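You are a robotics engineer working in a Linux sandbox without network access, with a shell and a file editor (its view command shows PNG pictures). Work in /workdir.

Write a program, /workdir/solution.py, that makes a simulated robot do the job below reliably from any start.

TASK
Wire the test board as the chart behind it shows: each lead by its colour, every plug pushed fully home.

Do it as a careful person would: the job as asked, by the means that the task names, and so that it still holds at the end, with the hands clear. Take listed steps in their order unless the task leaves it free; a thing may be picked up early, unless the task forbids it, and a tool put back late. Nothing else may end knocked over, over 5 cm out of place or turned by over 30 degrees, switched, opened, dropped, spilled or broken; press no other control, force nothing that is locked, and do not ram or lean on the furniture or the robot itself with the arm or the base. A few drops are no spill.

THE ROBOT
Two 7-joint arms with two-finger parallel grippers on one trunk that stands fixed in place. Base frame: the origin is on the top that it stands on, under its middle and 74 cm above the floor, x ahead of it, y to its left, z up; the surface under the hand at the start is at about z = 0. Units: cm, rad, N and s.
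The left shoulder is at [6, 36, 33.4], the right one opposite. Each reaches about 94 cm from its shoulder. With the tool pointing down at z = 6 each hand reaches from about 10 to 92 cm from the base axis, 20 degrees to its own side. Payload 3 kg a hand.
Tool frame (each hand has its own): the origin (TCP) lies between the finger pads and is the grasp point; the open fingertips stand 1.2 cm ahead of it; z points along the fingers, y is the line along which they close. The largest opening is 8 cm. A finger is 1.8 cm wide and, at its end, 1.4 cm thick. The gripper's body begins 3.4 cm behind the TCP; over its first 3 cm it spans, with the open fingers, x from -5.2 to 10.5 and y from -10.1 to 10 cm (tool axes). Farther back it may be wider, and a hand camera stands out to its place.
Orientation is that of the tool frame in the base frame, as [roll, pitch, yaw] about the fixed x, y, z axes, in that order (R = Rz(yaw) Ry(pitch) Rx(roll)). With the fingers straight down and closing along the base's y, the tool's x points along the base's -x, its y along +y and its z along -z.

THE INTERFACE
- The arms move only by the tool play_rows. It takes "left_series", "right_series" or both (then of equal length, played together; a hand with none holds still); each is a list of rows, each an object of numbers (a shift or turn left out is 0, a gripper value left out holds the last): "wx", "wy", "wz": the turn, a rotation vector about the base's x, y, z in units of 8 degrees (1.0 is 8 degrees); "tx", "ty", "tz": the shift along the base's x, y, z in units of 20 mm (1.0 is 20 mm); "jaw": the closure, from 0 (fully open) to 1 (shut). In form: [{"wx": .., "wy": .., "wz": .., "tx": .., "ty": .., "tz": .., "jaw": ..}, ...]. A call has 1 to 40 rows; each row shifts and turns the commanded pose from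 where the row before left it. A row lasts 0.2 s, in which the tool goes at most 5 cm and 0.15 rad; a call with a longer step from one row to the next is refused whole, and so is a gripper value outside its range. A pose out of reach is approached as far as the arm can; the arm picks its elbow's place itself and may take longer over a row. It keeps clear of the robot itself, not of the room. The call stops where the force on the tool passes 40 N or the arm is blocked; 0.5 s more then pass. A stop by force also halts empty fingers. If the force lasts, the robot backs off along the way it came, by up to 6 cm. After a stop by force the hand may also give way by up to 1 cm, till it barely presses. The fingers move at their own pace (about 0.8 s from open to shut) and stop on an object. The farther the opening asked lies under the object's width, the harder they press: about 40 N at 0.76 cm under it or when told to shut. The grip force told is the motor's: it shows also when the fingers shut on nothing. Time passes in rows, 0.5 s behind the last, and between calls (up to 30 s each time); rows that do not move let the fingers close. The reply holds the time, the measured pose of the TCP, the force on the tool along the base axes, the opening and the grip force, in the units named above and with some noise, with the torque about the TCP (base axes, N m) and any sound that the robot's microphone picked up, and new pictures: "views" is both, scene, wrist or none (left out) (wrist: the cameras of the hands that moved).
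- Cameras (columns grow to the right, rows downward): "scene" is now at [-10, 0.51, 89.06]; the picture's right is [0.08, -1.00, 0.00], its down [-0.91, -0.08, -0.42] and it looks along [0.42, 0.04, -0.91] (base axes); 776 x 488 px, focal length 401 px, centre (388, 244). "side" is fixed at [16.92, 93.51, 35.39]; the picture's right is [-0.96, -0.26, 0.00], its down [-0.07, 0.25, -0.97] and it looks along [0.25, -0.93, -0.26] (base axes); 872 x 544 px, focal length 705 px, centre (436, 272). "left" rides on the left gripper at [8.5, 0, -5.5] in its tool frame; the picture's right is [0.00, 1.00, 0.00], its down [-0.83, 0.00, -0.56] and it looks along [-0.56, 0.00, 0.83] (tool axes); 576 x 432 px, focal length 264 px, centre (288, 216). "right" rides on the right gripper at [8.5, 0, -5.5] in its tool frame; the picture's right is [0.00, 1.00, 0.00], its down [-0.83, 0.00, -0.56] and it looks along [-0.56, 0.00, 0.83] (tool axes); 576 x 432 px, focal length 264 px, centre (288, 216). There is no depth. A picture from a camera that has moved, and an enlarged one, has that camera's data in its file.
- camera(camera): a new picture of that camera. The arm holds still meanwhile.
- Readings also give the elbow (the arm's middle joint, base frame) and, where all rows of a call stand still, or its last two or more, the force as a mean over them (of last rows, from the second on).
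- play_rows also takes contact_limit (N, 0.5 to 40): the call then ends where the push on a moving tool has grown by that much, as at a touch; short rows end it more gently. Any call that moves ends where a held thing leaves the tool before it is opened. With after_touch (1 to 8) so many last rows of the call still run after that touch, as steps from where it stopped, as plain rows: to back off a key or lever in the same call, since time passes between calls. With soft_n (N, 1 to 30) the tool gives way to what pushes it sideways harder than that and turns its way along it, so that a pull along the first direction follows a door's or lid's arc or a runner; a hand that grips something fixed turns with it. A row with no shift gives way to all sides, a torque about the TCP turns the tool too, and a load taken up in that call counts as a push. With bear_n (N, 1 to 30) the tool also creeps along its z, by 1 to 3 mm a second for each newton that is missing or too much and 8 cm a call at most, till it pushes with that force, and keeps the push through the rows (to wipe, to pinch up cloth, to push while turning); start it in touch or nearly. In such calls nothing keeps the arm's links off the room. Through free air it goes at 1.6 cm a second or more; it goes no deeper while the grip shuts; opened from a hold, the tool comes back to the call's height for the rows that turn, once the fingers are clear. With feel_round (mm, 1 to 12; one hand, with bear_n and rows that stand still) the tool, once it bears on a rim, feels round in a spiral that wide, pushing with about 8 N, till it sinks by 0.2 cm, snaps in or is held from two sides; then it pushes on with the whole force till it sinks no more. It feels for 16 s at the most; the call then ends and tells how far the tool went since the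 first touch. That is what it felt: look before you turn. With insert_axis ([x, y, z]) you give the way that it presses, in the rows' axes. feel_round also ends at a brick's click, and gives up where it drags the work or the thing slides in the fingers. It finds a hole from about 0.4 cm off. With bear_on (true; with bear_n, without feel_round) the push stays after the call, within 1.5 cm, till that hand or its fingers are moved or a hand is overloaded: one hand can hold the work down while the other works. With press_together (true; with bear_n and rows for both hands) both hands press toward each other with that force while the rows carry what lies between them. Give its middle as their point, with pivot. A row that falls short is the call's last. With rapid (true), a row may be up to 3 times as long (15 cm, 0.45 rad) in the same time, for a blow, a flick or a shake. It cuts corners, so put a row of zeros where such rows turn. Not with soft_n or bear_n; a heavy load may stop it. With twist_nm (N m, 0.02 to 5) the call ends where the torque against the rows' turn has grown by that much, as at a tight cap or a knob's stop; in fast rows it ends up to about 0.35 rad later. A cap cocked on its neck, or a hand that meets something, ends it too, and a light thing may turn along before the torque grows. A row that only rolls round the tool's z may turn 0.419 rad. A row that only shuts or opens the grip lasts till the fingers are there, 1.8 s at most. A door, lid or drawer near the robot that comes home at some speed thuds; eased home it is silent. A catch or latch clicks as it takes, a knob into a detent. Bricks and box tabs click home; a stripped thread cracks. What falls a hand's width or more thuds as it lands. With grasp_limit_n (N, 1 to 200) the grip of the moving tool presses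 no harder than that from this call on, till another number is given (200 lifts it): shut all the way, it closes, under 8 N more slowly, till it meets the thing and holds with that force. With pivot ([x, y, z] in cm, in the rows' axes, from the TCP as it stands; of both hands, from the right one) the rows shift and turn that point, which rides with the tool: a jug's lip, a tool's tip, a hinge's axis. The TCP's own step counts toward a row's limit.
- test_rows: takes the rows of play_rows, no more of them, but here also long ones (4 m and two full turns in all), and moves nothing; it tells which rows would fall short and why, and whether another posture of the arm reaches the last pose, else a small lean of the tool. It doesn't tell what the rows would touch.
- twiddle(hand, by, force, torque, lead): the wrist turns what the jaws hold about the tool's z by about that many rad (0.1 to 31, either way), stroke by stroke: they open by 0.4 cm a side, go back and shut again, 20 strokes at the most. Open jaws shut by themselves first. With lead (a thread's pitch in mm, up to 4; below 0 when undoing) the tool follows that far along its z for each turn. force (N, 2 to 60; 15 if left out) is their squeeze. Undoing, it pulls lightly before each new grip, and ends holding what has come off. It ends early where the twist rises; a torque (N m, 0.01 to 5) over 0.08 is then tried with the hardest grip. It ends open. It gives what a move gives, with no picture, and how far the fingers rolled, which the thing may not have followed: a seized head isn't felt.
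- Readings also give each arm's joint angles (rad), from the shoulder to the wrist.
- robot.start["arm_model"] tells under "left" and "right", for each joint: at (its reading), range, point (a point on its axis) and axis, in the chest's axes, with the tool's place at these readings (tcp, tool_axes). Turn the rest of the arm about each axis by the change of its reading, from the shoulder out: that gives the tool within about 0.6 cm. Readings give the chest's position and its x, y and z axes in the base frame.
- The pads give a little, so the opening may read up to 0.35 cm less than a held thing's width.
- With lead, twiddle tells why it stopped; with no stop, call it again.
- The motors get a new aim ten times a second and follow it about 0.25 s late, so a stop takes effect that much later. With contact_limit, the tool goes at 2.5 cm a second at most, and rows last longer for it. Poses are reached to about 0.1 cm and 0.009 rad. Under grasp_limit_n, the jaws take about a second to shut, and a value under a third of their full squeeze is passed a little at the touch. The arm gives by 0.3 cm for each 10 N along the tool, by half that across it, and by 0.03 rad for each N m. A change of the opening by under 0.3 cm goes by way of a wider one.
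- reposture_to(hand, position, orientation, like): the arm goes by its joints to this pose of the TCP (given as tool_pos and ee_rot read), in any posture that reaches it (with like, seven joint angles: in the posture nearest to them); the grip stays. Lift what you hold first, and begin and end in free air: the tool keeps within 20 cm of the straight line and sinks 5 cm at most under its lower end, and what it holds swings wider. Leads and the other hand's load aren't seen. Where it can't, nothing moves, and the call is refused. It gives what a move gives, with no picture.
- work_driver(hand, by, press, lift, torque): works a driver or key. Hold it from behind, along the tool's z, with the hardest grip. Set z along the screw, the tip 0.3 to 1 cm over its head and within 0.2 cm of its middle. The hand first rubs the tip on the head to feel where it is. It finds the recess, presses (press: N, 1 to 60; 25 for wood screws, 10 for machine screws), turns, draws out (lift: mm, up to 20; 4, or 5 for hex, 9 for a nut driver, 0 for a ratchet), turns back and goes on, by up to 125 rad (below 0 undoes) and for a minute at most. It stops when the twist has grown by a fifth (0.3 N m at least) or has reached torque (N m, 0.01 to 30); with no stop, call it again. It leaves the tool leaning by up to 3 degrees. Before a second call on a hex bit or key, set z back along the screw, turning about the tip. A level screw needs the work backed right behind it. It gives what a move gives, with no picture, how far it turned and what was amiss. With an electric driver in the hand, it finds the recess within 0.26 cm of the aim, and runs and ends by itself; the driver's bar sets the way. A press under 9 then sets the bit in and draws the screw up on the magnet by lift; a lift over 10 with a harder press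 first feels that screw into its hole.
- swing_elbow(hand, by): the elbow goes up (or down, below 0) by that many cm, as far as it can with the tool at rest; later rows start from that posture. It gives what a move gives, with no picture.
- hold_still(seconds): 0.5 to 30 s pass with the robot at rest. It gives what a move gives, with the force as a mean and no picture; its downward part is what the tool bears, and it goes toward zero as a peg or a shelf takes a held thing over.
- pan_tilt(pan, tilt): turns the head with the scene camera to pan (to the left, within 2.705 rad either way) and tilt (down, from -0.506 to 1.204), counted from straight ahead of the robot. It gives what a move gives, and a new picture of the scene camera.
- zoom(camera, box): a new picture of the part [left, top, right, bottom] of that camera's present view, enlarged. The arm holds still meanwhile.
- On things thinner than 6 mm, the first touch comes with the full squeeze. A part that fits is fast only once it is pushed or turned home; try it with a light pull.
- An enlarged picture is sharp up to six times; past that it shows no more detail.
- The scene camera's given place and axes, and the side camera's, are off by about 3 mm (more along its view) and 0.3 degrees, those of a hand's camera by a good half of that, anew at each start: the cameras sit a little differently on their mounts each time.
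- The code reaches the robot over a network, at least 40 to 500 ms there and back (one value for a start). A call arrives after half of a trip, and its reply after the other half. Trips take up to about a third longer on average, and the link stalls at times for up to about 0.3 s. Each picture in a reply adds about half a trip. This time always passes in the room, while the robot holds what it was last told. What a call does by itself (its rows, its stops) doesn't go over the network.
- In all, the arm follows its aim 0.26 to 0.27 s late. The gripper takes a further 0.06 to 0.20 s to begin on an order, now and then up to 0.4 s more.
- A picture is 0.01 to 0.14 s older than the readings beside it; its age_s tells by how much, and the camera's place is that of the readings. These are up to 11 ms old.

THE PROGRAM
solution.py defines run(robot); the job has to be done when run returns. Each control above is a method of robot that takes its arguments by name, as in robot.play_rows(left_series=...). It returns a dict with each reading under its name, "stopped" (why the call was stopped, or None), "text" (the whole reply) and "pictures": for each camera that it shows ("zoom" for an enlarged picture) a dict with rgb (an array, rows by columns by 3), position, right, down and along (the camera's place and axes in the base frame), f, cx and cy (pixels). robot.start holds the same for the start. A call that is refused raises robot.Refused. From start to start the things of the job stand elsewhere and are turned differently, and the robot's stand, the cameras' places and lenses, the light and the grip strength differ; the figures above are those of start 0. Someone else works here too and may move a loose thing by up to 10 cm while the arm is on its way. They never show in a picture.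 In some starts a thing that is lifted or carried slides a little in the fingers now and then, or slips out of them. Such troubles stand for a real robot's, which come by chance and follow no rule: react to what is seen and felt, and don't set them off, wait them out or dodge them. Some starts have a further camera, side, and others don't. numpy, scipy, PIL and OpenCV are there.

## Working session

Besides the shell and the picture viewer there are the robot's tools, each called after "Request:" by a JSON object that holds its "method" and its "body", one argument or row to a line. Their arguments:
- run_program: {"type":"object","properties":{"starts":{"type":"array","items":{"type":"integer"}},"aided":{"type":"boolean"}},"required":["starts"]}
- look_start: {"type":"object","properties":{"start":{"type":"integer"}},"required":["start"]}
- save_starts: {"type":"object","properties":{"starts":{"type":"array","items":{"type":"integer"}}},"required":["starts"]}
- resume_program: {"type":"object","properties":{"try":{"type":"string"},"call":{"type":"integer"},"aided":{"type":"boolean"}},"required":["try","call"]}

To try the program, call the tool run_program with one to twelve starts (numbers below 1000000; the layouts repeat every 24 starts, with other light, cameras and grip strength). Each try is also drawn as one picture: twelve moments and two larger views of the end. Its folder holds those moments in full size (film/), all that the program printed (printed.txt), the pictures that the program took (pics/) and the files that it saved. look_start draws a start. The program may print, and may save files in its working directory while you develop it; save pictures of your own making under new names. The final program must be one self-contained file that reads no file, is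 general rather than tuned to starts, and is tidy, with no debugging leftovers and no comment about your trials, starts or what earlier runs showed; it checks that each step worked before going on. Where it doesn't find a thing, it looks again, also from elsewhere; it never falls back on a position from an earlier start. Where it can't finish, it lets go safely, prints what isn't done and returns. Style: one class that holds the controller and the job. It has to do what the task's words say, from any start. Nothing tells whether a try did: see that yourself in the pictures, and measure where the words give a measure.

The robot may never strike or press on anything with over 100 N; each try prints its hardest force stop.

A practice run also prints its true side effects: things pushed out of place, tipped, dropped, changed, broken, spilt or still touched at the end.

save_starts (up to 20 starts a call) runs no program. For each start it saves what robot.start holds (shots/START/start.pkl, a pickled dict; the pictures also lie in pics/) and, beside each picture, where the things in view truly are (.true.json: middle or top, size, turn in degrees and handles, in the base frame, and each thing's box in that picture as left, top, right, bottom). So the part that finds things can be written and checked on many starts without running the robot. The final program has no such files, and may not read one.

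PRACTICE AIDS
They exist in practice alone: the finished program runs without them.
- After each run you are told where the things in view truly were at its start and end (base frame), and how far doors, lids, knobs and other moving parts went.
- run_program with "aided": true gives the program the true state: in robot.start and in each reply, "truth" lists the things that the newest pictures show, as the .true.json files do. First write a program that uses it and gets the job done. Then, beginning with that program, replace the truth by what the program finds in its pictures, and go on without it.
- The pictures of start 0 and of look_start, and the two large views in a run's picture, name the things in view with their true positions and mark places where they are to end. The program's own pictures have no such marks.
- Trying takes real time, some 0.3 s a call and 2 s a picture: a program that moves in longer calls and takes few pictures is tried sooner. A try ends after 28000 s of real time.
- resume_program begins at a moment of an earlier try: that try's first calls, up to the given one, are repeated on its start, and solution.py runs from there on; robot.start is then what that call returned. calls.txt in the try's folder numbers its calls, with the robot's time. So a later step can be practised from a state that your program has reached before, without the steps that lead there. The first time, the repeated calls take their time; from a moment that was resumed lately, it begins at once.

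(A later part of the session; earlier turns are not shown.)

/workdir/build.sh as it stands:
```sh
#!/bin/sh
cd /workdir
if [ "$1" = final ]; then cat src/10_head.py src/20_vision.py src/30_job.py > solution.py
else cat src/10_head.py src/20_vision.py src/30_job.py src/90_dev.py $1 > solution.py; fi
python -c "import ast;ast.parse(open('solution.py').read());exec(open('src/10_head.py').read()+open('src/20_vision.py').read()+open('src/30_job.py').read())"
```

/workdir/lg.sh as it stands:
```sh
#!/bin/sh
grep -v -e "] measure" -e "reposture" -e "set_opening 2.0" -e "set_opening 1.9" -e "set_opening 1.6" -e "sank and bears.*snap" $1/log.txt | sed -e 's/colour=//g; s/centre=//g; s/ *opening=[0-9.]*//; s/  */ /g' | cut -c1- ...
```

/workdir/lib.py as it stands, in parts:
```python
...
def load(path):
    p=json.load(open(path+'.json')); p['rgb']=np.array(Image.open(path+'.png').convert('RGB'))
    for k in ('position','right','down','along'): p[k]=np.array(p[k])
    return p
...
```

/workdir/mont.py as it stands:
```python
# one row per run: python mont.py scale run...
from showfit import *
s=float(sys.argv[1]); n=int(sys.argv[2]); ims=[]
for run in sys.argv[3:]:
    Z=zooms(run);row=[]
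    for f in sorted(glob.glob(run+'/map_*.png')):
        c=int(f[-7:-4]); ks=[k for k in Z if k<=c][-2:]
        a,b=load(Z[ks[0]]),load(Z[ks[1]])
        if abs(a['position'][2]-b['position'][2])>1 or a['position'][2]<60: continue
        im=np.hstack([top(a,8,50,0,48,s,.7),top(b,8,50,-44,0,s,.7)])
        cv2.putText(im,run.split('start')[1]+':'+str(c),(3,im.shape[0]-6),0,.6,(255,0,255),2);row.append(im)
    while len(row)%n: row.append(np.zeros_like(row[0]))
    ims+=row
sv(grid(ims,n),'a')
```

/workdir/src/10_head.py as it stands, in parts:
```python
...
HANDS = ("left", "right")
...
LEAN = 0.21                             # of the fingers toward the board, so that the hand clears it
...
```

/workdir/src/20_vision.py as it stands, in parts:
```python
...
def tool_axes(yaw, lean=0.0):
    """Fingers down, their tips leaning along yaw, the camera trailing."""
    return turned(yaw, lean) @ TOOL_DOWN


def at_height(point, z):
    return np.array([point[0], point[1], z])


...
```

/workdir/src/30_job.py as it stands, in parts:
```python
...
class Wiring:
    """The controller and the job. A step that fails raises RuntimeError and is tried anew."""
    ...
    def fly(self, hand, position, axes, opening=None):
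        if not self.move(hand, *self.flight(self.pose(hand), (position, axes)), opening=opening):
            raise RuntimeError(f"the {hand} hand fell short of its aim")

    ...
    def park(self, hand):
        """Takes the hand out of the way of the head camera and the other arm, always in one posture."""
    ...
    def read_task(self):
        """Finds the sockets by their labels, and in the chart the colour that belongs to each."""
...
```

View /workdir/v/b.png

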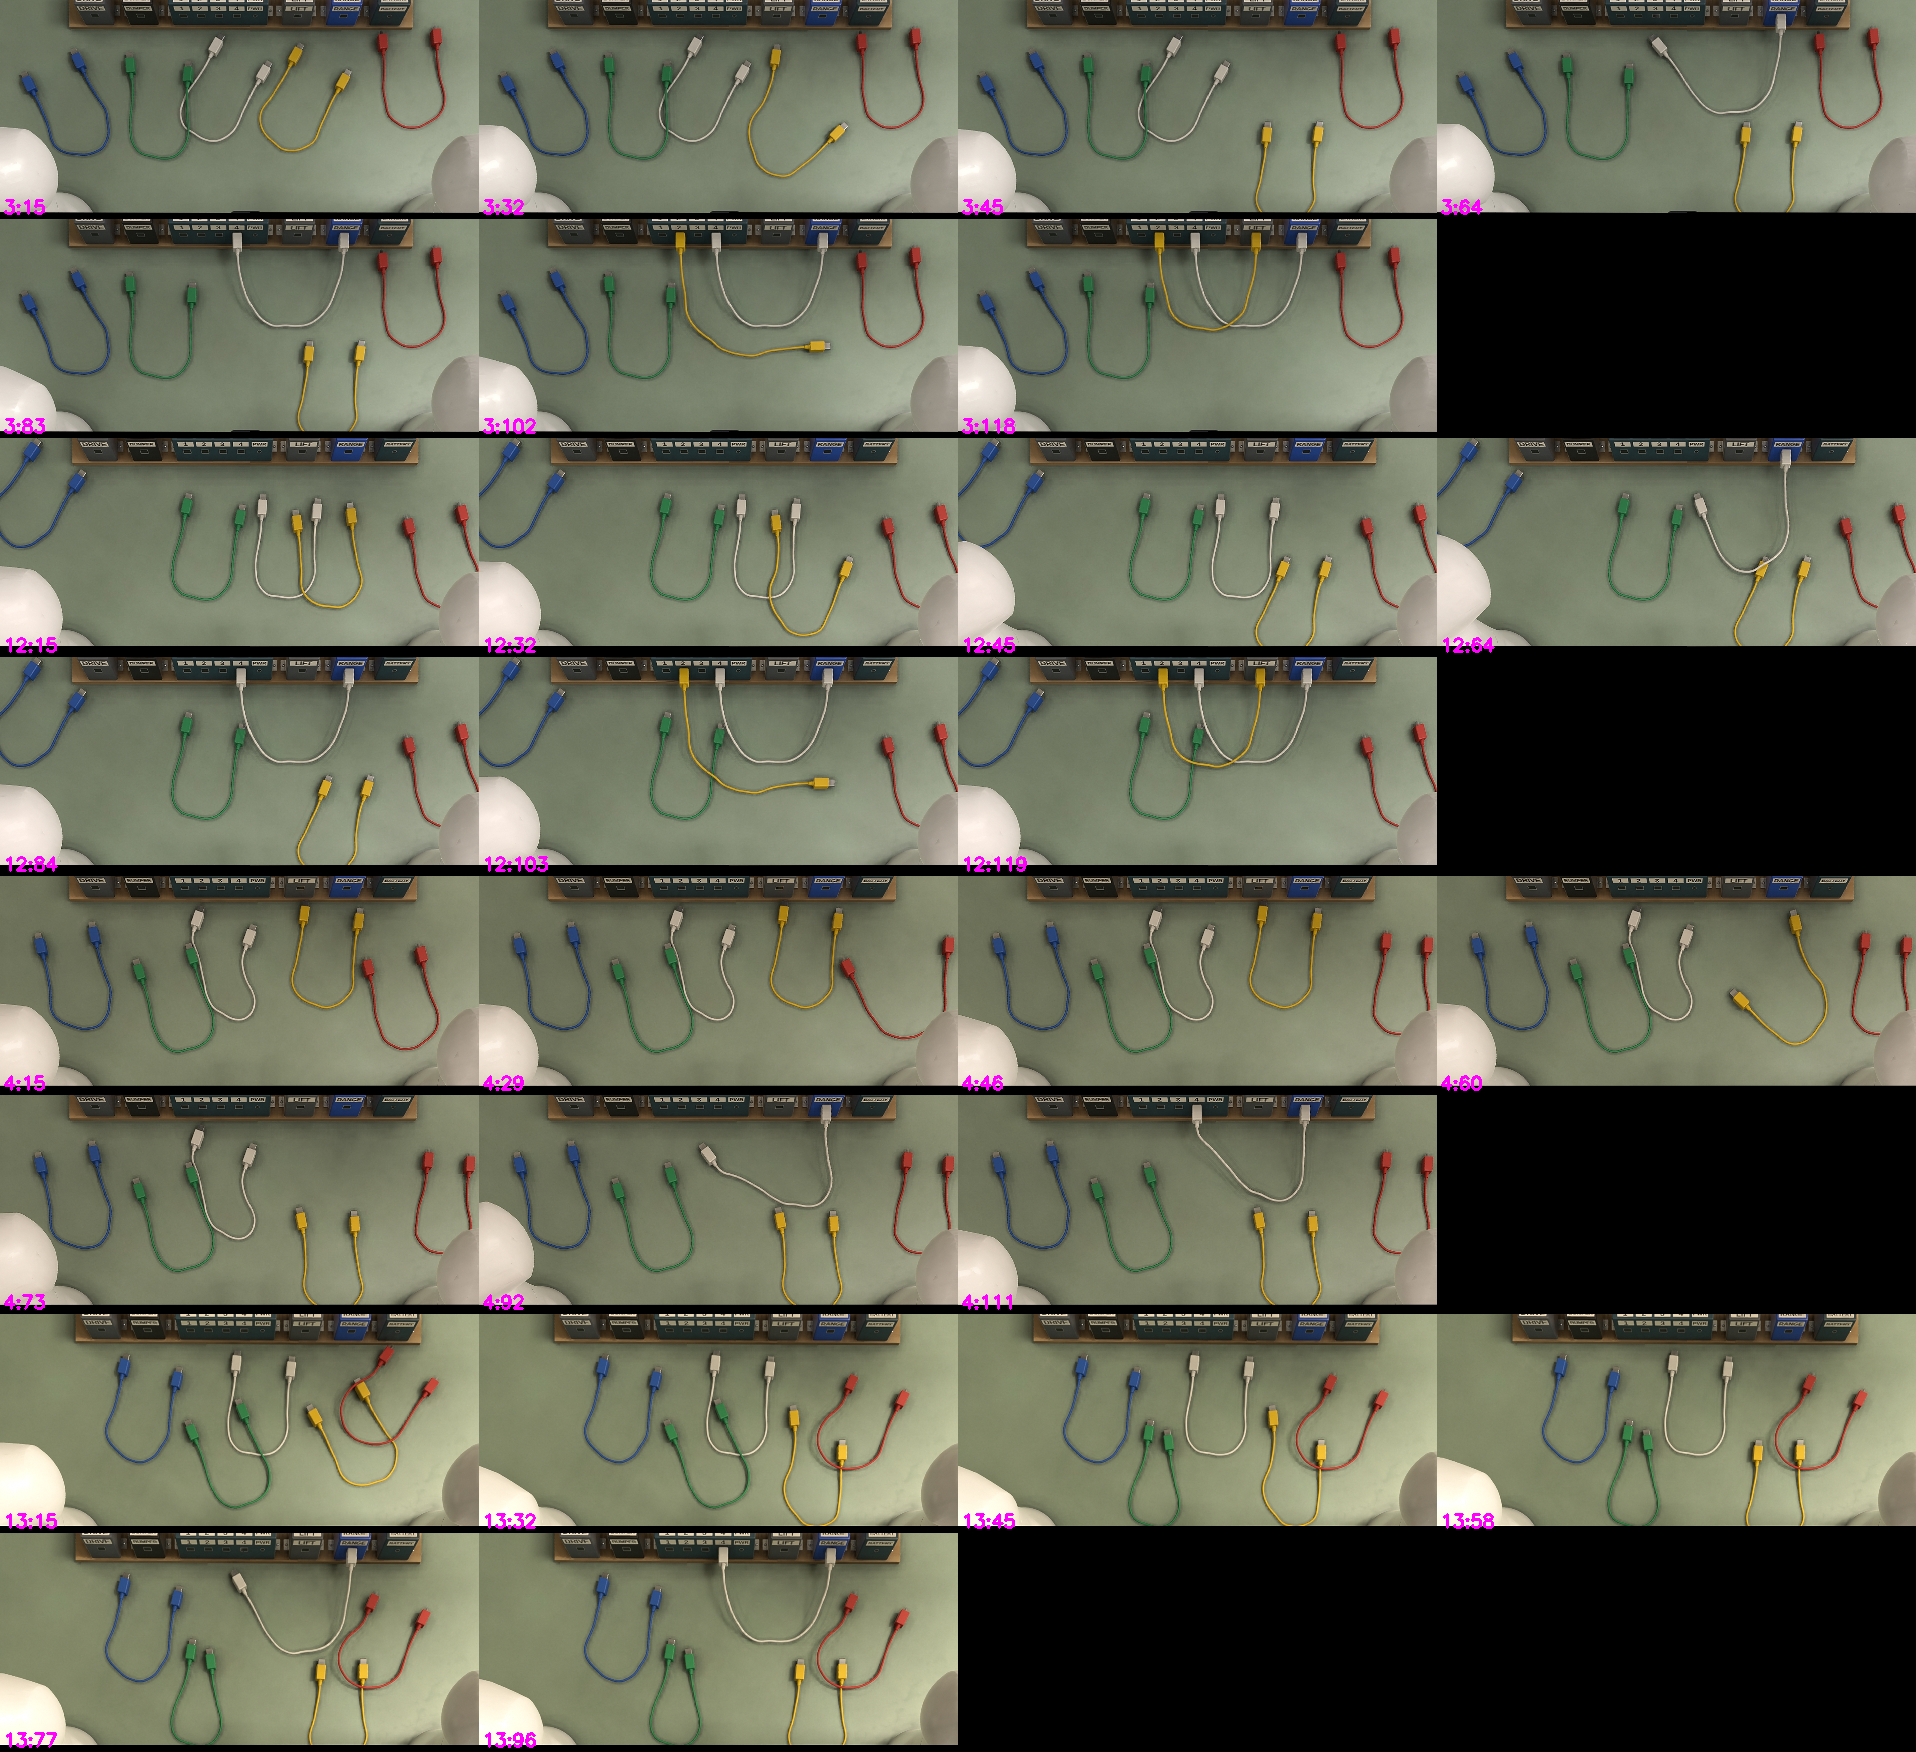

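View /workdir/v/a.png

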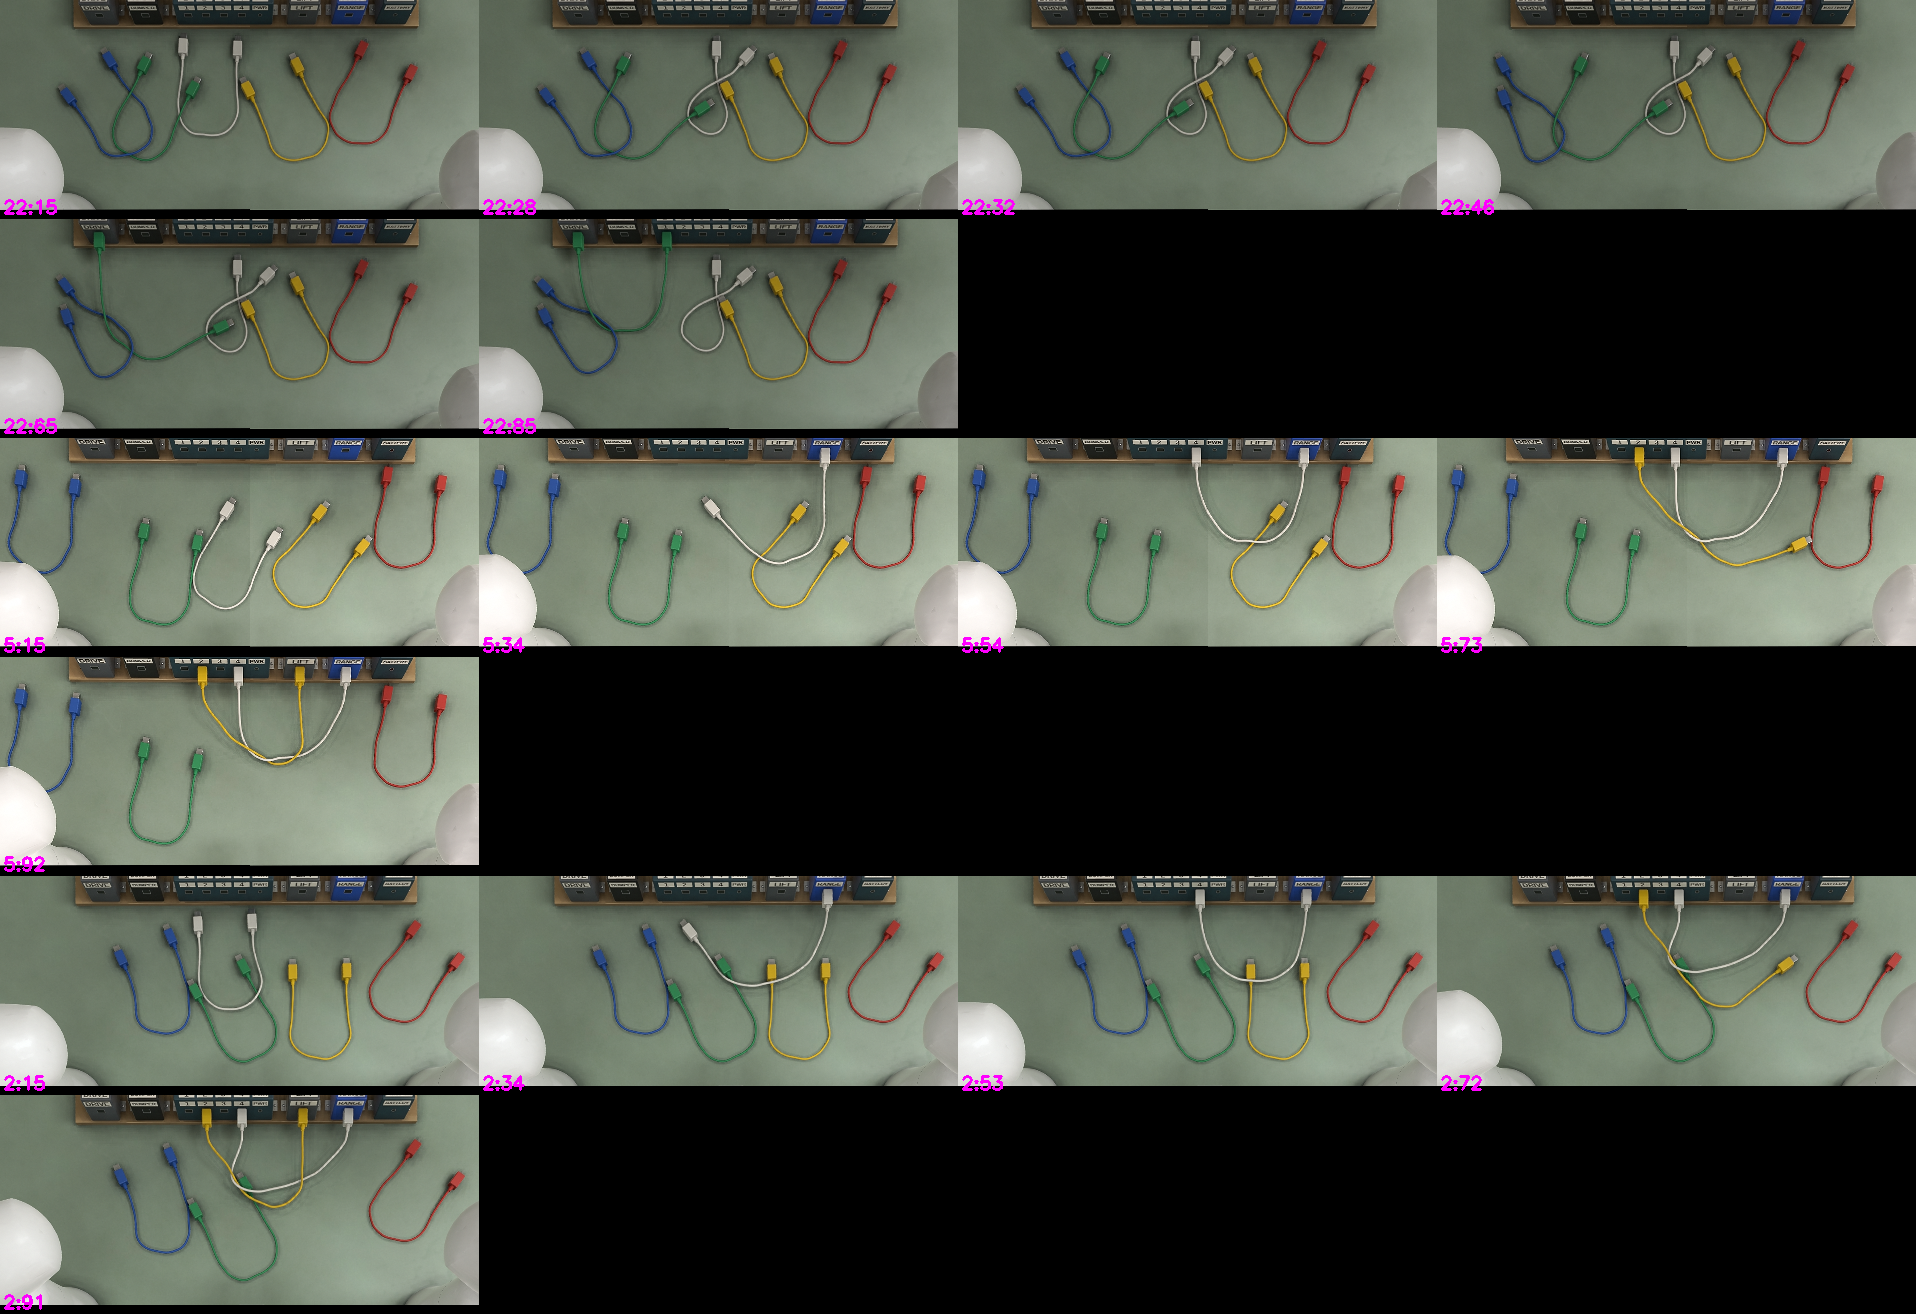

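```bash
cd /workdir && cat > exp2.py <<'E'

def run(robot):
    w = Wiring(robot)
    for hand in HANDS: w.park(hand)
    w.read_task()
    out={}
    hand='left'
    front=(np.array([40.0,0.0,8.8]),tool_axes(0,LEAN))
    w.fly(hand,*front,opening=8.0)
    import pickle
    for yaw in (0.0,0.8,-0.8,1.5,-1.5):
        print('yaw',yaw)
        for x in (42,37,32,28,25,22,19):
            line=''
            for y in range(55,-46,-5):
                if yaw and y%10: line+=' '; continue
                a=tool_axes(yaw,LEAN);p=np.array([x,y,1.55])
                rows=w.rows(hand,[(at_height(front[0],12),front[1]),(at_height(p,12),a),(p,a)],np.inf,np.inf)
                t=robot.test_rows(left_series=rows)['text']
                c='.' if 'fall short' not in t else 'B' if "robot's body" in t else 'O' if 'other arm' in t else 'S' if 'stretched' in t else 'J' if 'joint' in t else '?'
                out[yaw,x,y]=t
                line+=c
            print(x,line,flush=True)
    pickle.dump(out,open('reach.pkl','wb'))
    w.park(hand)
E
./build.sh exp2.py
```

```text
(no output)
```

Request:
{"method": "run_program", "body": {
  "starts": [0],
  "aided": true
}}

```text
start 0: the program ran to its end; ended at 89 s after 437 calls; force stops 0; side effects: none; picture: runs/014_start0/film.png
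truly, at the start (base frame, cm): green lead middle [29.9, 10.4, 0.3]; green plug middle [36.0, 20.1, 0.8], turned -54.0 degrees; green plug middle [42.1, 11.6, 0.8], turned -54.0 degrees; yellow lead middle [16.2, -4.6, 0.5]; yellow plug middle [27.2, -1.6, 0.8], turned -100.0 degrees; yellow plug middle [26.4, -10.4, 0.8], turned -95.0 degrees; blue lead middle [26.5, 30.4, 0.3]; blue plug middle [34.0, 39.6, 0.8], turned -65.0 degrees; blue plug middle [38.3, 30.2, 0.8], turned -65.0 degrees; white lead middle [22.0, -4.0, 0.3]; white plug middle [30.7, 4.0, 0.8], turned -76.0 degrees; white plug middle [33.7, -6.0, 0.8], turned -72.0 degrees; red lead middle [14.3, -17.6, 0.3]; red plug middle [26.0, -17.2, 0.8], turned -115.0 degrees; red plug middle [21.7, -26.7, 0.8], turned -115.0 degrees; wiring chart middle [64.0, 2.1, 13.3], turned -89.0 degrees
truly, at the end (base frame, cm): green lead middle [29.9, 10.4, 0.3]; green plug middle [36.0, 20.1, 0.8], turned -54.0 degrees; green plug middle [42.1, 11.6, 0.8], turned -54.0 degrees; yellow lead middle [16.2, -4.6, 0.5]; yellow plug middle [27.2, -1.6, 0.8], turned -100.0 degrees; yellow plug middle [26.4, -10.4, 0.8], turned -95.0 degrees; blue lead middle [26.5, 30.4, 0.3]; blue plug middle [34.0, 39.6, 0.8], turned -65.0 degrees; blue plug middle [38.3, 30.2, 0.8], turned -65.0 degrees; white lead middle [22.0, -4.0, 0.3]; white plug middle [30.7, 4.0, 0.8], turned -76.0 degrees; white plug middle [33.7, -6.0, 0.8], turned -72.0 degrees; red lead middle [14.3, -17.6, 0.3]; red plug middle [26.0, -17.2, 0.8], turned -115.0 degrees; red plug middle [21.7, -26.7, 0.8], turned -115.0 degrees
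yaw 0.0
42 ...................SS
37 ..J................SS
32 JJJJJJJJ............S
28 JJJJBBJBJ.........OOO
25 JBJBBJBBB........BOOO
22 JBBJBBBBB.......OBBOO
19 BJBJBBBBB......OOOBBB
yaw 0.8
42  . . . . . . . . . S 
37  . . . . . . . . . S 
32  J J J . . . . . . J 
28  J J J . . . . . O O 
25  B B J J . . . . O O 
22  J J B J . . . O O O 
19  J J J J . B . O O O 
yaw -0.8
42  . . . . . . . . . S 
37  . . . . . . . . . . 
32  J J J . . . . . . . 
28  J J J J . . . . . . 
25  J J B J . . . . B O 
22  J B J B . . . . B O 
19  J B B B . . . . B B 
yaw 1.5
42  . . . . . . . . J J 
37  . . . . . . . B B J 
32  . B . . . . . B B O 
28  J J J . . . B B O O 
25  J J J . . . B O O O 
22  J J J . J B B O O O 
19  J J J J J B B O O O 
yaw -1.5
42  . . . . . . . . . S 
37  . . . . . . . . . . 
32  . . B . . . . . . . 
28  J J J J . . . . . . 
25  J J J J . . . . B B 
22  J J J J . . . . B B 
19  J J J J . . . . B B
```

```bash
cd /workdir && cat runs/014_start0/printed.txt; python - <<'E'
import pickle,collections,re
o=pickle.load(open('runs/014_start0/reach.pkl','rb'))
print(collections.Counter(re.findall(r'\(row \d+: ([^;]*);',t)[0] for t in o.values() if 'fall short' in t))
import numpy as np
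for i in (0,1,7,9,17,20):
    s=pickle.load(open(f'shots/{i}/start.pkl','rb')); print(i,s['chest position'],s['arm_model']['left']['joints'][1] if 'joints' in s['arm_model']['left'] else list(s['arm_model']['left']))
E
```

```text
yaw 0.0
42 ...................SS
37 ..J................SS
32 JJJJJJJJ............S
28 JJJJBBJBJ.........OOO
25 JBJBBJBBB........BOOO
22 JBBJBBBBB.......OBBOO
19 BJBJBBBBB......OOOBBB
yaw 0.8
42  . . . . . . . . . S 
37  . . . . . . . . . S 
32  J J J . . . . . . J 
28  J J J . . . . . O O 
25  B B J J . . . . O O 
22  J J B J . . . O O O 
19  J J J J . B . O O O 
yaw -0.8
42  . . . . . . . . . S 
37  . . . . . . . . . . 
32  J J J . . . . . . . 
28  J J J J . . . . . . 
25  J J B J . . . . B O 
22  J B J B . . . . B O 
19  J B B B . . . . B B 
yaw 1.5
42  . . . . . . . . J J 
37  . . . . . . . B B J 
32  . B . . . . . B B O 
28  J J J . . . B B O O 
25  J J J . . . B O O O 
22  J J J . J B B O O O 
19  J J J J J B B O O O 
yaw -1.5
42  . . . . . . . . . S 
37  . . . . . . . . . . 
32  . . B . . . . . . . 
28  J J J J . . . . . . 
25  J J J J . . . . B B 
22  J J J J . . . . B B 
19  J J J J . . . . B B 
Counter({'joint 4 at its end (1 is at the shoulder)': 71, "the arm would meet the robot's body": 62, 'the arm would meet the other arm': 36, 'the arm is stretched': 9, 'joint 7 at its end (1 is at the shoulder)': 6, 'joint 1, 4 at its end (1 is at the shoulder)': 3, 'joint 4, 7 at its end (1 is at the shoulder)': 2, 'joint 1 at its end (1 is at the shoulder)': 2, 'joint 3, 5 at its end (1 is at the shoulder)': 1})
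0 [0.01, 0.0, 33.39] ['at', 'range', 'point', 'axis', 'slides', 'tcp', 'tool_axes']
1 [-0.02, 0.0, 33.41] ['at', 'range', 'point', 'axis', 'slides', 'tcp', 'tool_axes']
7 [-0.0, 0.0, 33.42] ['at', 'range', 'point', 'axis', 'slides', 'tcp', 'tool_axes']
9 [0.0, 0.01, 33.4] ['at', 'range', 'point', 'axis', 'slides', 'tcp', 'tool_axes']
17 [0.03, -0.01, 33.39] ['at', 'range', 'point', 'axis', 'slides', 'tcp', 'tool_axes']
20 [0.01, 0.01, 33.4] ['at', 'range', 'point', 'axis', 'slides', 'tcp', 'tool_axes']
```

```bash
cd /workdir && python mont.py 5.2 4 runs/012_start7;  ./lg.sh runs/012_start7 130 | grep -v -e "fit .*0\.[6-9][0-9] err" -e "] plugs" -e gap_at | cut -c1-130 | head -50; ./lg.sh runs/012_start6 130 | grep -B3 "met something"
```

```text
[16] > wire ({green [40. 10.01 0.75] yaw=0.07} {green across=26.11} {hand=right skew=0.00 lean=0.21 back=0.35 slack=1.50 clear=0.1
[35] > wire ({green [40.74 0.04 0.75] yaw=-0.34} {green across=9.75} {hand=left skew=0.15 lean=0.31 back=0.35 slack=1.50 clear=0.1
[54] > wire ({white [ 39.83 -23.63 0.75] yaw=-0.19} {white across=-19.85} {hand=left skew=0.00 lean=0.21 back=0.35 slack=1.50 clea
[73] > wire ({white [ 41.39 -13.49 0.75] yaw=0.08} {white across=-0.13} {hand=left skew=-0.15 lean=0.31 back=0.35 slack=1.50 clear
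[88] > wire ({yellow [ 27.8 -10.73 0.75] yaw=0.32} {yellow across=6.47} {hand=left skew=0.00 lean=0.21 back=0.35 slack=1.50 clear=
[107] > wire ({yellow [ 31.26 -20.55 0.75] yaw=0.29} {yellow across=-11.33} {hand=left skew=0.00 lean=0.21 back=0.35 slack=1.50 cl
[115] play_rows left [31.56, -20.33, 2.86] [0.7, -0.2, 0.5] 3.2 the force on the tool changed by as much as was asked; the c 
[115] ! wire the fingers met something beside the yellow plug
[119] > wire ({yellow [ 31.8 -21.05 0.75] yaw=-0.59} {yellow across=-11.33} {hand=right skew=0.00 lean=0.21 back=0.35 slack=1.50 c
[127] ! wire the fingers met something beside the yellow plug
[132] > wire ({yellow [ 31.79 -21.05 0.75] yaw=-0.59} {yellow across=-11.33} {hand=left skew=0.00 lean=0.21 back=0.35 slack=1.50 c
[147] > wire ({blue [44.69 34.18 0.75] yaw=-0.55} {blue across=17.67} {hand=left skew=-0.15 lean=0.21 back=0.35 slack=1.50 clear=0
[168] > wire ({blue [38.99 23.1 0.75] yaw=0.83} {blue across=3.15} {hand=right skew=-0.45 lean=0.21 back=0.35 slack=0.80 clear=0.1
[176] play_rows right [39.06, 22.93, 1.39] [-0.3, -0.2, 0.4] 3.54 the force on the tool changed by as much as was asked; the c 
[177] set_opening 1.45
[178] set_opening 3.55
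[178] ! wire the fingers closed to 1.45 cm on the blue plug
[182] > wire ({blue [39.3 22.9 0.75] yaw=0.56} {blue across=3.15} {hand=left skew=-0.15 lean=0.31 back=0.35 slack=0.80 clear=0.13}
[191] set_opening 1.44
[192] set_opening 2.74
[192] ! wire the fingers closed to 1.44 cm on the blue plug
[197] > wire ({blue [39.38 22.74 0.75] yaw=0.54} {blue across=3.15} {hand=right skew=-0.15 lean=0.31 back=0.35 slack=0.80 clear=0.
[202] set_opening 1.46
[203] set_opening 2.78
[203] ! wire the fingers closed to 1.46 cm on the blue plug
[207] > wire ({blue [39.47 22.47 0.75] yaw=0.51} {blue across=3.15} {hand=left skew=-0.30 lean=0.31 back=0.35 slack=1.50 clear=0.1
[212] set_opening 1.45
[213] set_opening 3.84
[213] ! wire the fingers closed to 1.45 cm on the blue plug
[218] > wire ({blue [39.67 22.28 0.75] yaw=0.40} {blue across=3.15} {hand=right skew=-0.15 lean=0.21 back=0.85 slack=1.50 clear=0.
[223] set_opening 1.47
[224] set_opening 3.42
[224] ! wire the fingers closed to 1.47 cm on the blue plug
[227] > pull_out ({blue [39.66 22.1 0.75] yaw=0.41})
[231] set_opening 0.28
[233] set_opening 2.20
[237] > wire ({blue [34.5 23.27 0.75] yaw=0.69} {blue across=3.15} {hand=right skew=0.00 lean=0.21 back=0.35 slack=1.50 clear=0.13
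[253] > wire ({red [ 41.34 -38.6 0.75] yaw=0.04} {red across=-3.45} {hand=right skew=0.15 lean=0.31 back=0.35 slack=1.50 clear=0.1
[264] > put_down (right {red [ 41.34 -38.6 0.75] yaw=0.04})
[267] set_opening 2.97
[267] ! wire the lead was held back on its way
[272] > wire ({red [ 40.73 -46.1 0.75] yaw=-0.64} {red across=-28.41} {hand=right skew=0.30 lean=0.21 back=0.35 slack=1.50 clear=0
[289] end 620.4 ['r', 'l', 'l', 'l', 'r', 'l', None, 'l', 'l', 'r']
[73] > wire ({white [35.39 9.42 0.75] yaw=0.82} {white across=-0.15} {hand=left skew=0.30 lean=0.31 back=0.85 slack=0.80 clear=0.1
[79] fit [-0.2 0.43 0.05] 0.90 err [-0.01 0.26 -0.27] tilt 90 rise 0.0
[81] play_rows left [34.88, 9.0, 2.4] [0.5, -0.8, 0.2] 3.14 the force on the tool changed by as much as was asked; the c 
[81] ! wire the fingers met something beside the white plug
```

View /workdir/v/a.png

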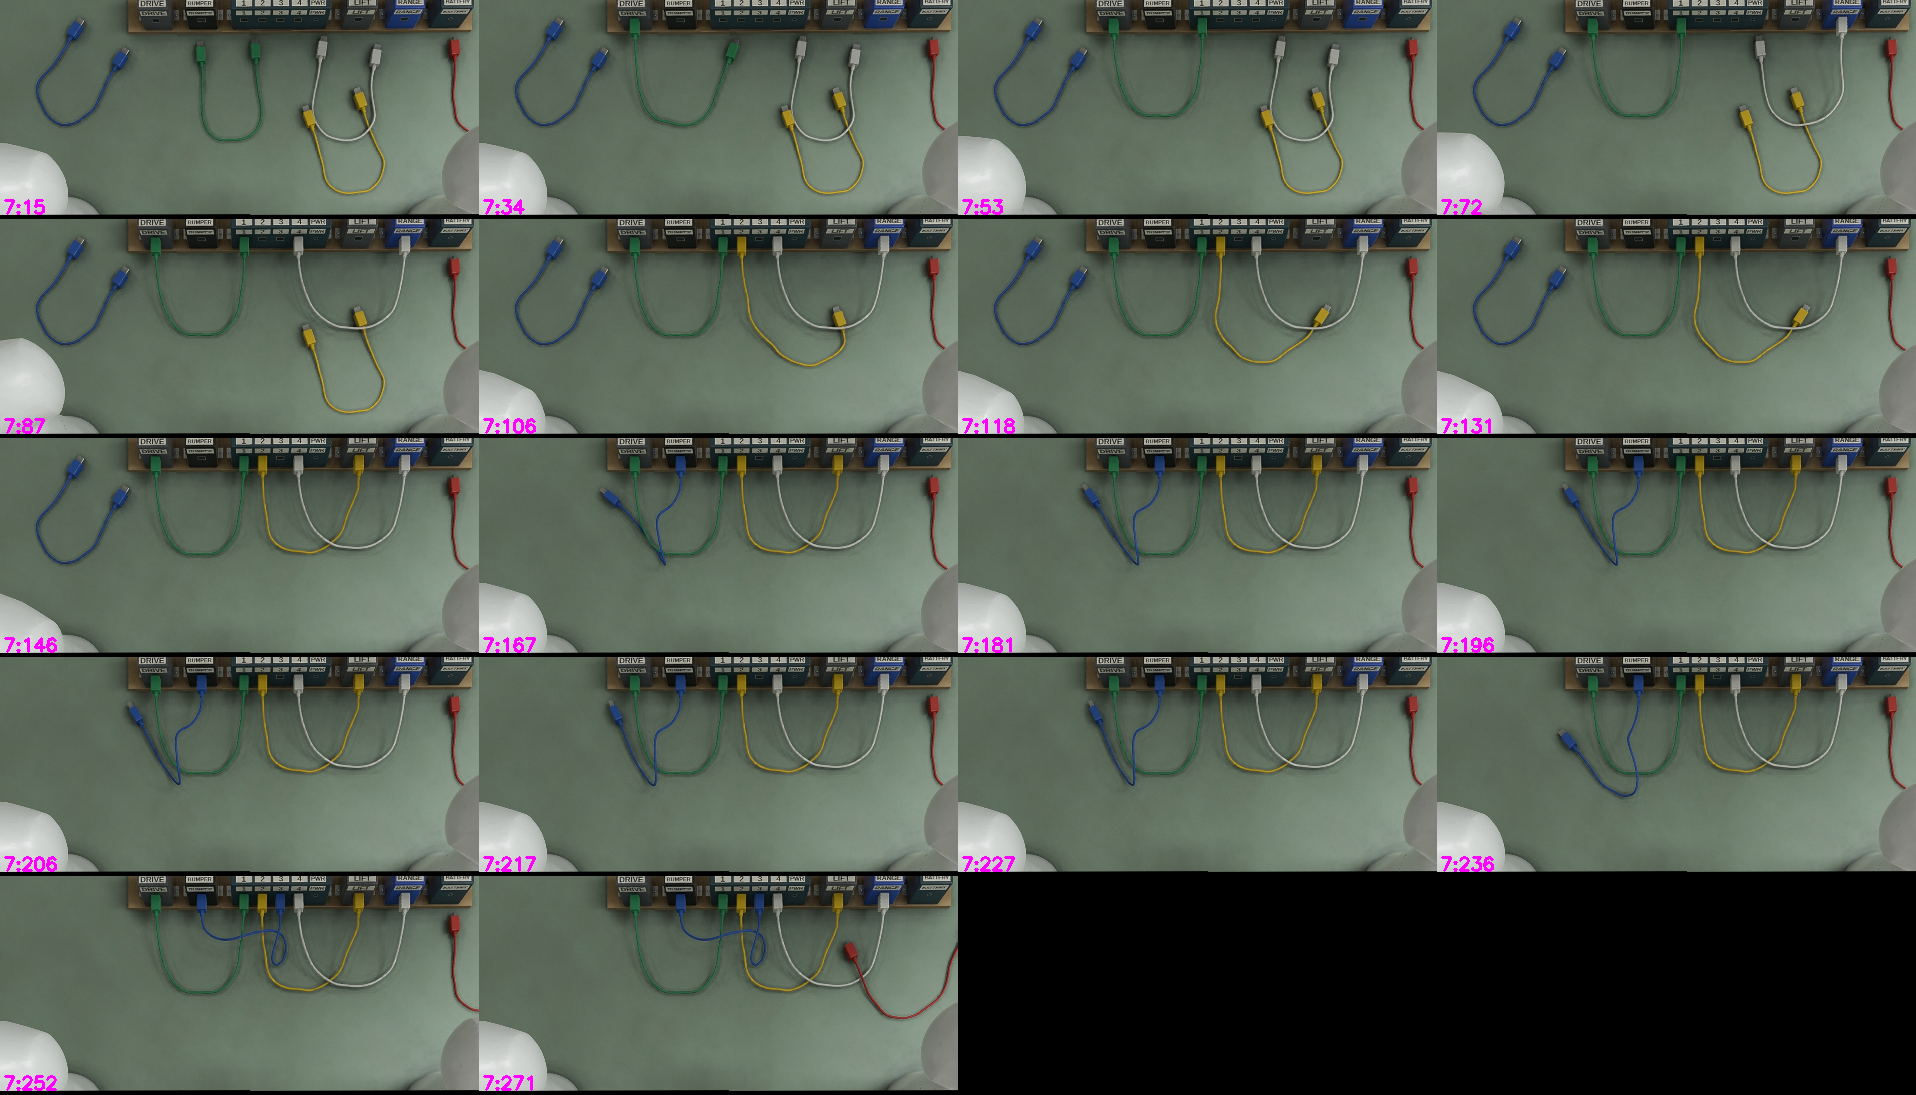

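```bash
cd /workdir && grep -E "^\[2(5[2-9]|6[0-9]|7[0-2])\]" runs/012_start7/log.txt | cut -c1-220; grep -E "^26[2-8] " runs/012_start7/joints.txt; grep -E "^\[25[0-9]\].*plugs" runs/012_start7/log.txt
```

```text
[252] plugs r(41,-39,3|1.3|4.0r) r(42,-49,2|1.3|5.6r)
[253] > wire ({colour=red centre=[ 41.34 -38.6    0.75] yaw=0.04} {colour=red across=-3.45} {hand=right skew=0.15 lean=0.31 back=0.35 slack=1.50 clear=0.13 opening=3.49})
[257] measure [ 44.88 -11.7    4.08]
[259]    fit [-0.15 -0.04  0.03] 0.90 err [ 0.14 -0.12  0.01] tilt 90 rise 0.0
[262] set_opening 1.65
[264] > put_down (right {colour=red centre=[ 41.34 -38.6    0.75] yaw=0.04})
[267] set_opening 2.97
[267] ! wire the lead was held back on its way
[269]     reposture_to right [39.94, -62.03, 42.05] [0.1, -0.5, 0.4] 2.97   
[271] plugs r(41,-46,-36|1.3|2.2r) r(36,-23,25|1.3|2.4l)
[272] > wire ({colour=red centre=[ 40.73 -46.1    0.75] yaw=-0.64} {colour=red across=-28.41} {hand=right skew=0.30 lean=0.21 back=0.35 slack=1.50 clear=0.13 opening=3.84})
262 r [40.74, -38.66, 1.61] [2.388, -0.56, -2.492, 2.901, 0.38, -0.543, -0.813] [0.2, -0.2, 0.3] 1.65
263 r [36.94, -21.79, 6.79] [2.861, -0.436, -2.152, 2.875, 1.114, -0.576, -0.592] [0.3, 0.3, -0.3] 1.65
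264 r [37.68, -21.91, 6.25] [2.855, -0.461, -2.178, 2.854, 1.094, -0.572, -0.611] [0.2, -0.5, 0.4] 1.65
265 r [34.93, -23.0, 6.81] [2.857, -0.367, -2.117, 2.848, 1.403, -0.449, -0.749] [-0.6, -0.3, 0.1] 1.65
266 r [35.21, -23.02, 4.18] [2.854, -0.534, -2.187, 2.85, 1.178, -0.578, -0.62] [0.3, 0.7, 0.4] 1.65
267 r [35.21, -23.01, 4.18] [2.859, -0.525, -2.189, 2.843, 1.203, -0.56, -0.641] [-0.3, -0.3, -0.7] 2.97
268 r [36.82, -22.76, 18.7] [2.25, -0.086, -1.728, 2.449, 2.864, -0.567, -2.402] [0.3, -0.6, 0.2] 2.97
[252] plugs r(41,-39,3|1.3|4.0r) r(42,-49,2|1.3|5.6r)
```

```bash
cd /workdir && grep -E "^2(4[89]|5[0-9]|6[0-2]) " runs/012_start7/joints.txt; head -8 runs/012_start7/joints.txt; python - <<'E'
import pickle,numpy as np
s=pickle.load(open('shots/0/start.pkl','rb')); print(np.round(s['arm_model']['right']['range'],2).tolist())
E
cat kin.py | head -60
```

```text
248 r [43.35, -4.98, 4.73] [0.52, 0.407, 0.093, 2.442, -0.822, 0.206, 1.401] [-0.9, 0.5, 0.3] 2.04
249 r [43.07, -4.87, 7.35] [0.471, 0.326, 0.161, 2.478, -0.735, 0.251, 1.323] [-0.6, 0.6, -0.2] 2.04
250 r [39.88, -62.2, 41.72] [-0.037, -0.487, -0.524, 2.272, -0.243, 1.306, -0.449] [0.0, 0.1, -0.2] 2.04
254 r [40.52, -7.42, 9.21] [0.278, 0.216, 0.326, 2.599, -0.829, 0.248, 1.382] [-0.7, 0.3, 0.2] 7.99
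256 r [40.51, -15.71, 8.98] [0.19, 0.136, 0.202, 2.738, -0.967, 0.131, 1.333] [0.9, 0.0, 0.7] 7.99
258 r [41.09, -38.72, 9.77] [1.812, -0.12, -1.97, 3.025, -0.026, -0.223, -0.344] [-0.6, 0.2, 0.1] 3.51
260 r [40.83, -38.73, 6.74] [2.244, -0.274, -2.346, 2.99, 0.246, -0.34, -0.621] [-0.1, -0.2, 0.5] 3.51
261 r [40.75, -38.66, 1.62] [2.388, -0.559, -2.491, 2.901, 0.38, -0.543, -0.813] [0.9, 0.4, -0.3] 3.51
262 r [40.74, -38.66, 1.61] [2.388, -0.56, -2.492, 2.901, 0.38, -0.543, -0.813] [0.2, -0.2, 0.3] 1.65
1 l [39.71, 61.89, 42.19] [0.119, -0.545, -0.635, 2.262, -0.321, 1.346, -0.37] [-0.2, -1.0, -0.3] 8.02
2 r [40.02, -61.87, 42.1] [-0.239, -0.445, -0.349, 2.267, -0.154, 1.3, -0.517] [0.1, -0.9, -1.0] 8.01
9 l [40.17, -4.73, 8.7] [0.696, 0.372, 0.15, 2.334, -0.623, 0.36, 1.417] [0.6, 0.1, 0.1] 8.02
11 l [39.69, -12.85, 9.14] [0.785, 0.49, 0.187, 2.108, -0.576, 0.494, 1.456] [0.0, -0.4, -0.1] 8.02
13 l [40.14, 61.77, 42.0] [0.054, -0.513, -0.581, 2.265, -0.286, 1.323, -0.398] [0.2, 0.0, 0.2] 8.02
17 r [40.28, 21.69, 8.92] [0.59, 0.75, 0.525, 1.759, -0.81, 0.75, 1.587] [0.5, -0.2, -0.3] 8.01
19 r [40.06, 13.98, 8.94] [0.482, 0.586, 0.513, 2.033, -0.829, 0.62, 1.593] [0.2, 0.3, -0.1] 8.01
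21 r [39.82, 10.05, 9.56] [0.386, 0.501, 0.541, 2.173, -0.866, 0.536, 1.534] [0.9, 0.3, -0.2] 3.23
[[-2.86, 2.86], [-1.73, 1.73], [-2.86, 2.86], [0.1, 3.04], [-2.86, 2.86], [-0.58, 3.12], [-3.65, 2.08]]
from lib import *
exec(open('src/10_head.py').read()+open('src/20_vision.py').read())
np.set_printoptions(precision=2,suppress=True,linewidth=200)
S=pickle.load(open('shots/0/start.pkl','rb'))
CH=np.array(S['chest position'])
def fk(hand,q):
    m=S['arm_model'][hand];R=np.eye(3);t=np.zeros(3);A=[];P=[]
    for a,p,d in zip(np.array(m['axis']),np.array(m['point']),q-np.array(m['at'])):
        A.append(R@a);P.append(R@p+t)
        r=Rotation.from_rotvec(a*d).as_matrix()
        t=t+R@(p-r@p);R=R@r
    tcp=R@m['tcp']+t
    A=np.array(A);P=np.array(P)
    return tcp+CH,R@np.array(m['tool_axes']).T,np.vstack([np.cross(A,tcp-P).T/20,A.T]),P+CH
def ik(hand,pos,ax,q):
    q=np.array(q,float)
    for i in range(60):
        p,R,J,P=fk(hand,q)
        e=np.r_[(pos-p)/20,Rotation.from_matrix(ax@R.T).as_rotvec()]
        if np.abs(e).max()<1e-3: return q
        d=J.T@np.linalg.solve(J@J.T+1e-3*np.eye(6),e)
        q+=d/max(1,np.abs(d).max()/.4)
def margin(hand,q):
    r=np.array(S['arm_model'][hand]['range'])
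    return np.minimum(q-r[:,0],r[:,1]-q)
if __name__=='__main__':
    print(S['arm_model']['right']['range'][6])
    rng=np.random.default_rng(0)
    r=np.array(S['arm_model']['right']['range'])
    for pos,yaw in (((39.4,-30.6,9),0),((34,-30,9.6),-.67),((34,-30,1.6),-.67),((30,-38,9.6),0),((36,-48,9.6),-.7),((39,-10,9),0)):
        print(pos,yaw)
        sols=[]
        for i in range(150):
            q=ik('right',np.array(pos),tool_axes(yaw,.31),rng.uniform(r[:,0],r[:,1]))
            if q is None: continue
            q=(q-r.mean(1)+np.pi)%(2*np.pi)-np.pi+r.mean(1)
            m=margin('right',q).min()
            if m>0: sols.append((m,q,fk('right',q)[3][3]))
        sols.sort(key=lambda s:-s[0]);keep=[]
        for s in sols:
            if all(np.abs(s[1]-k[1]).max()>1.2 for k in keep): keep.append(s)
        for m,q,e in keep[:7]: print('   ',round(m,2),q,e.round(0))
```

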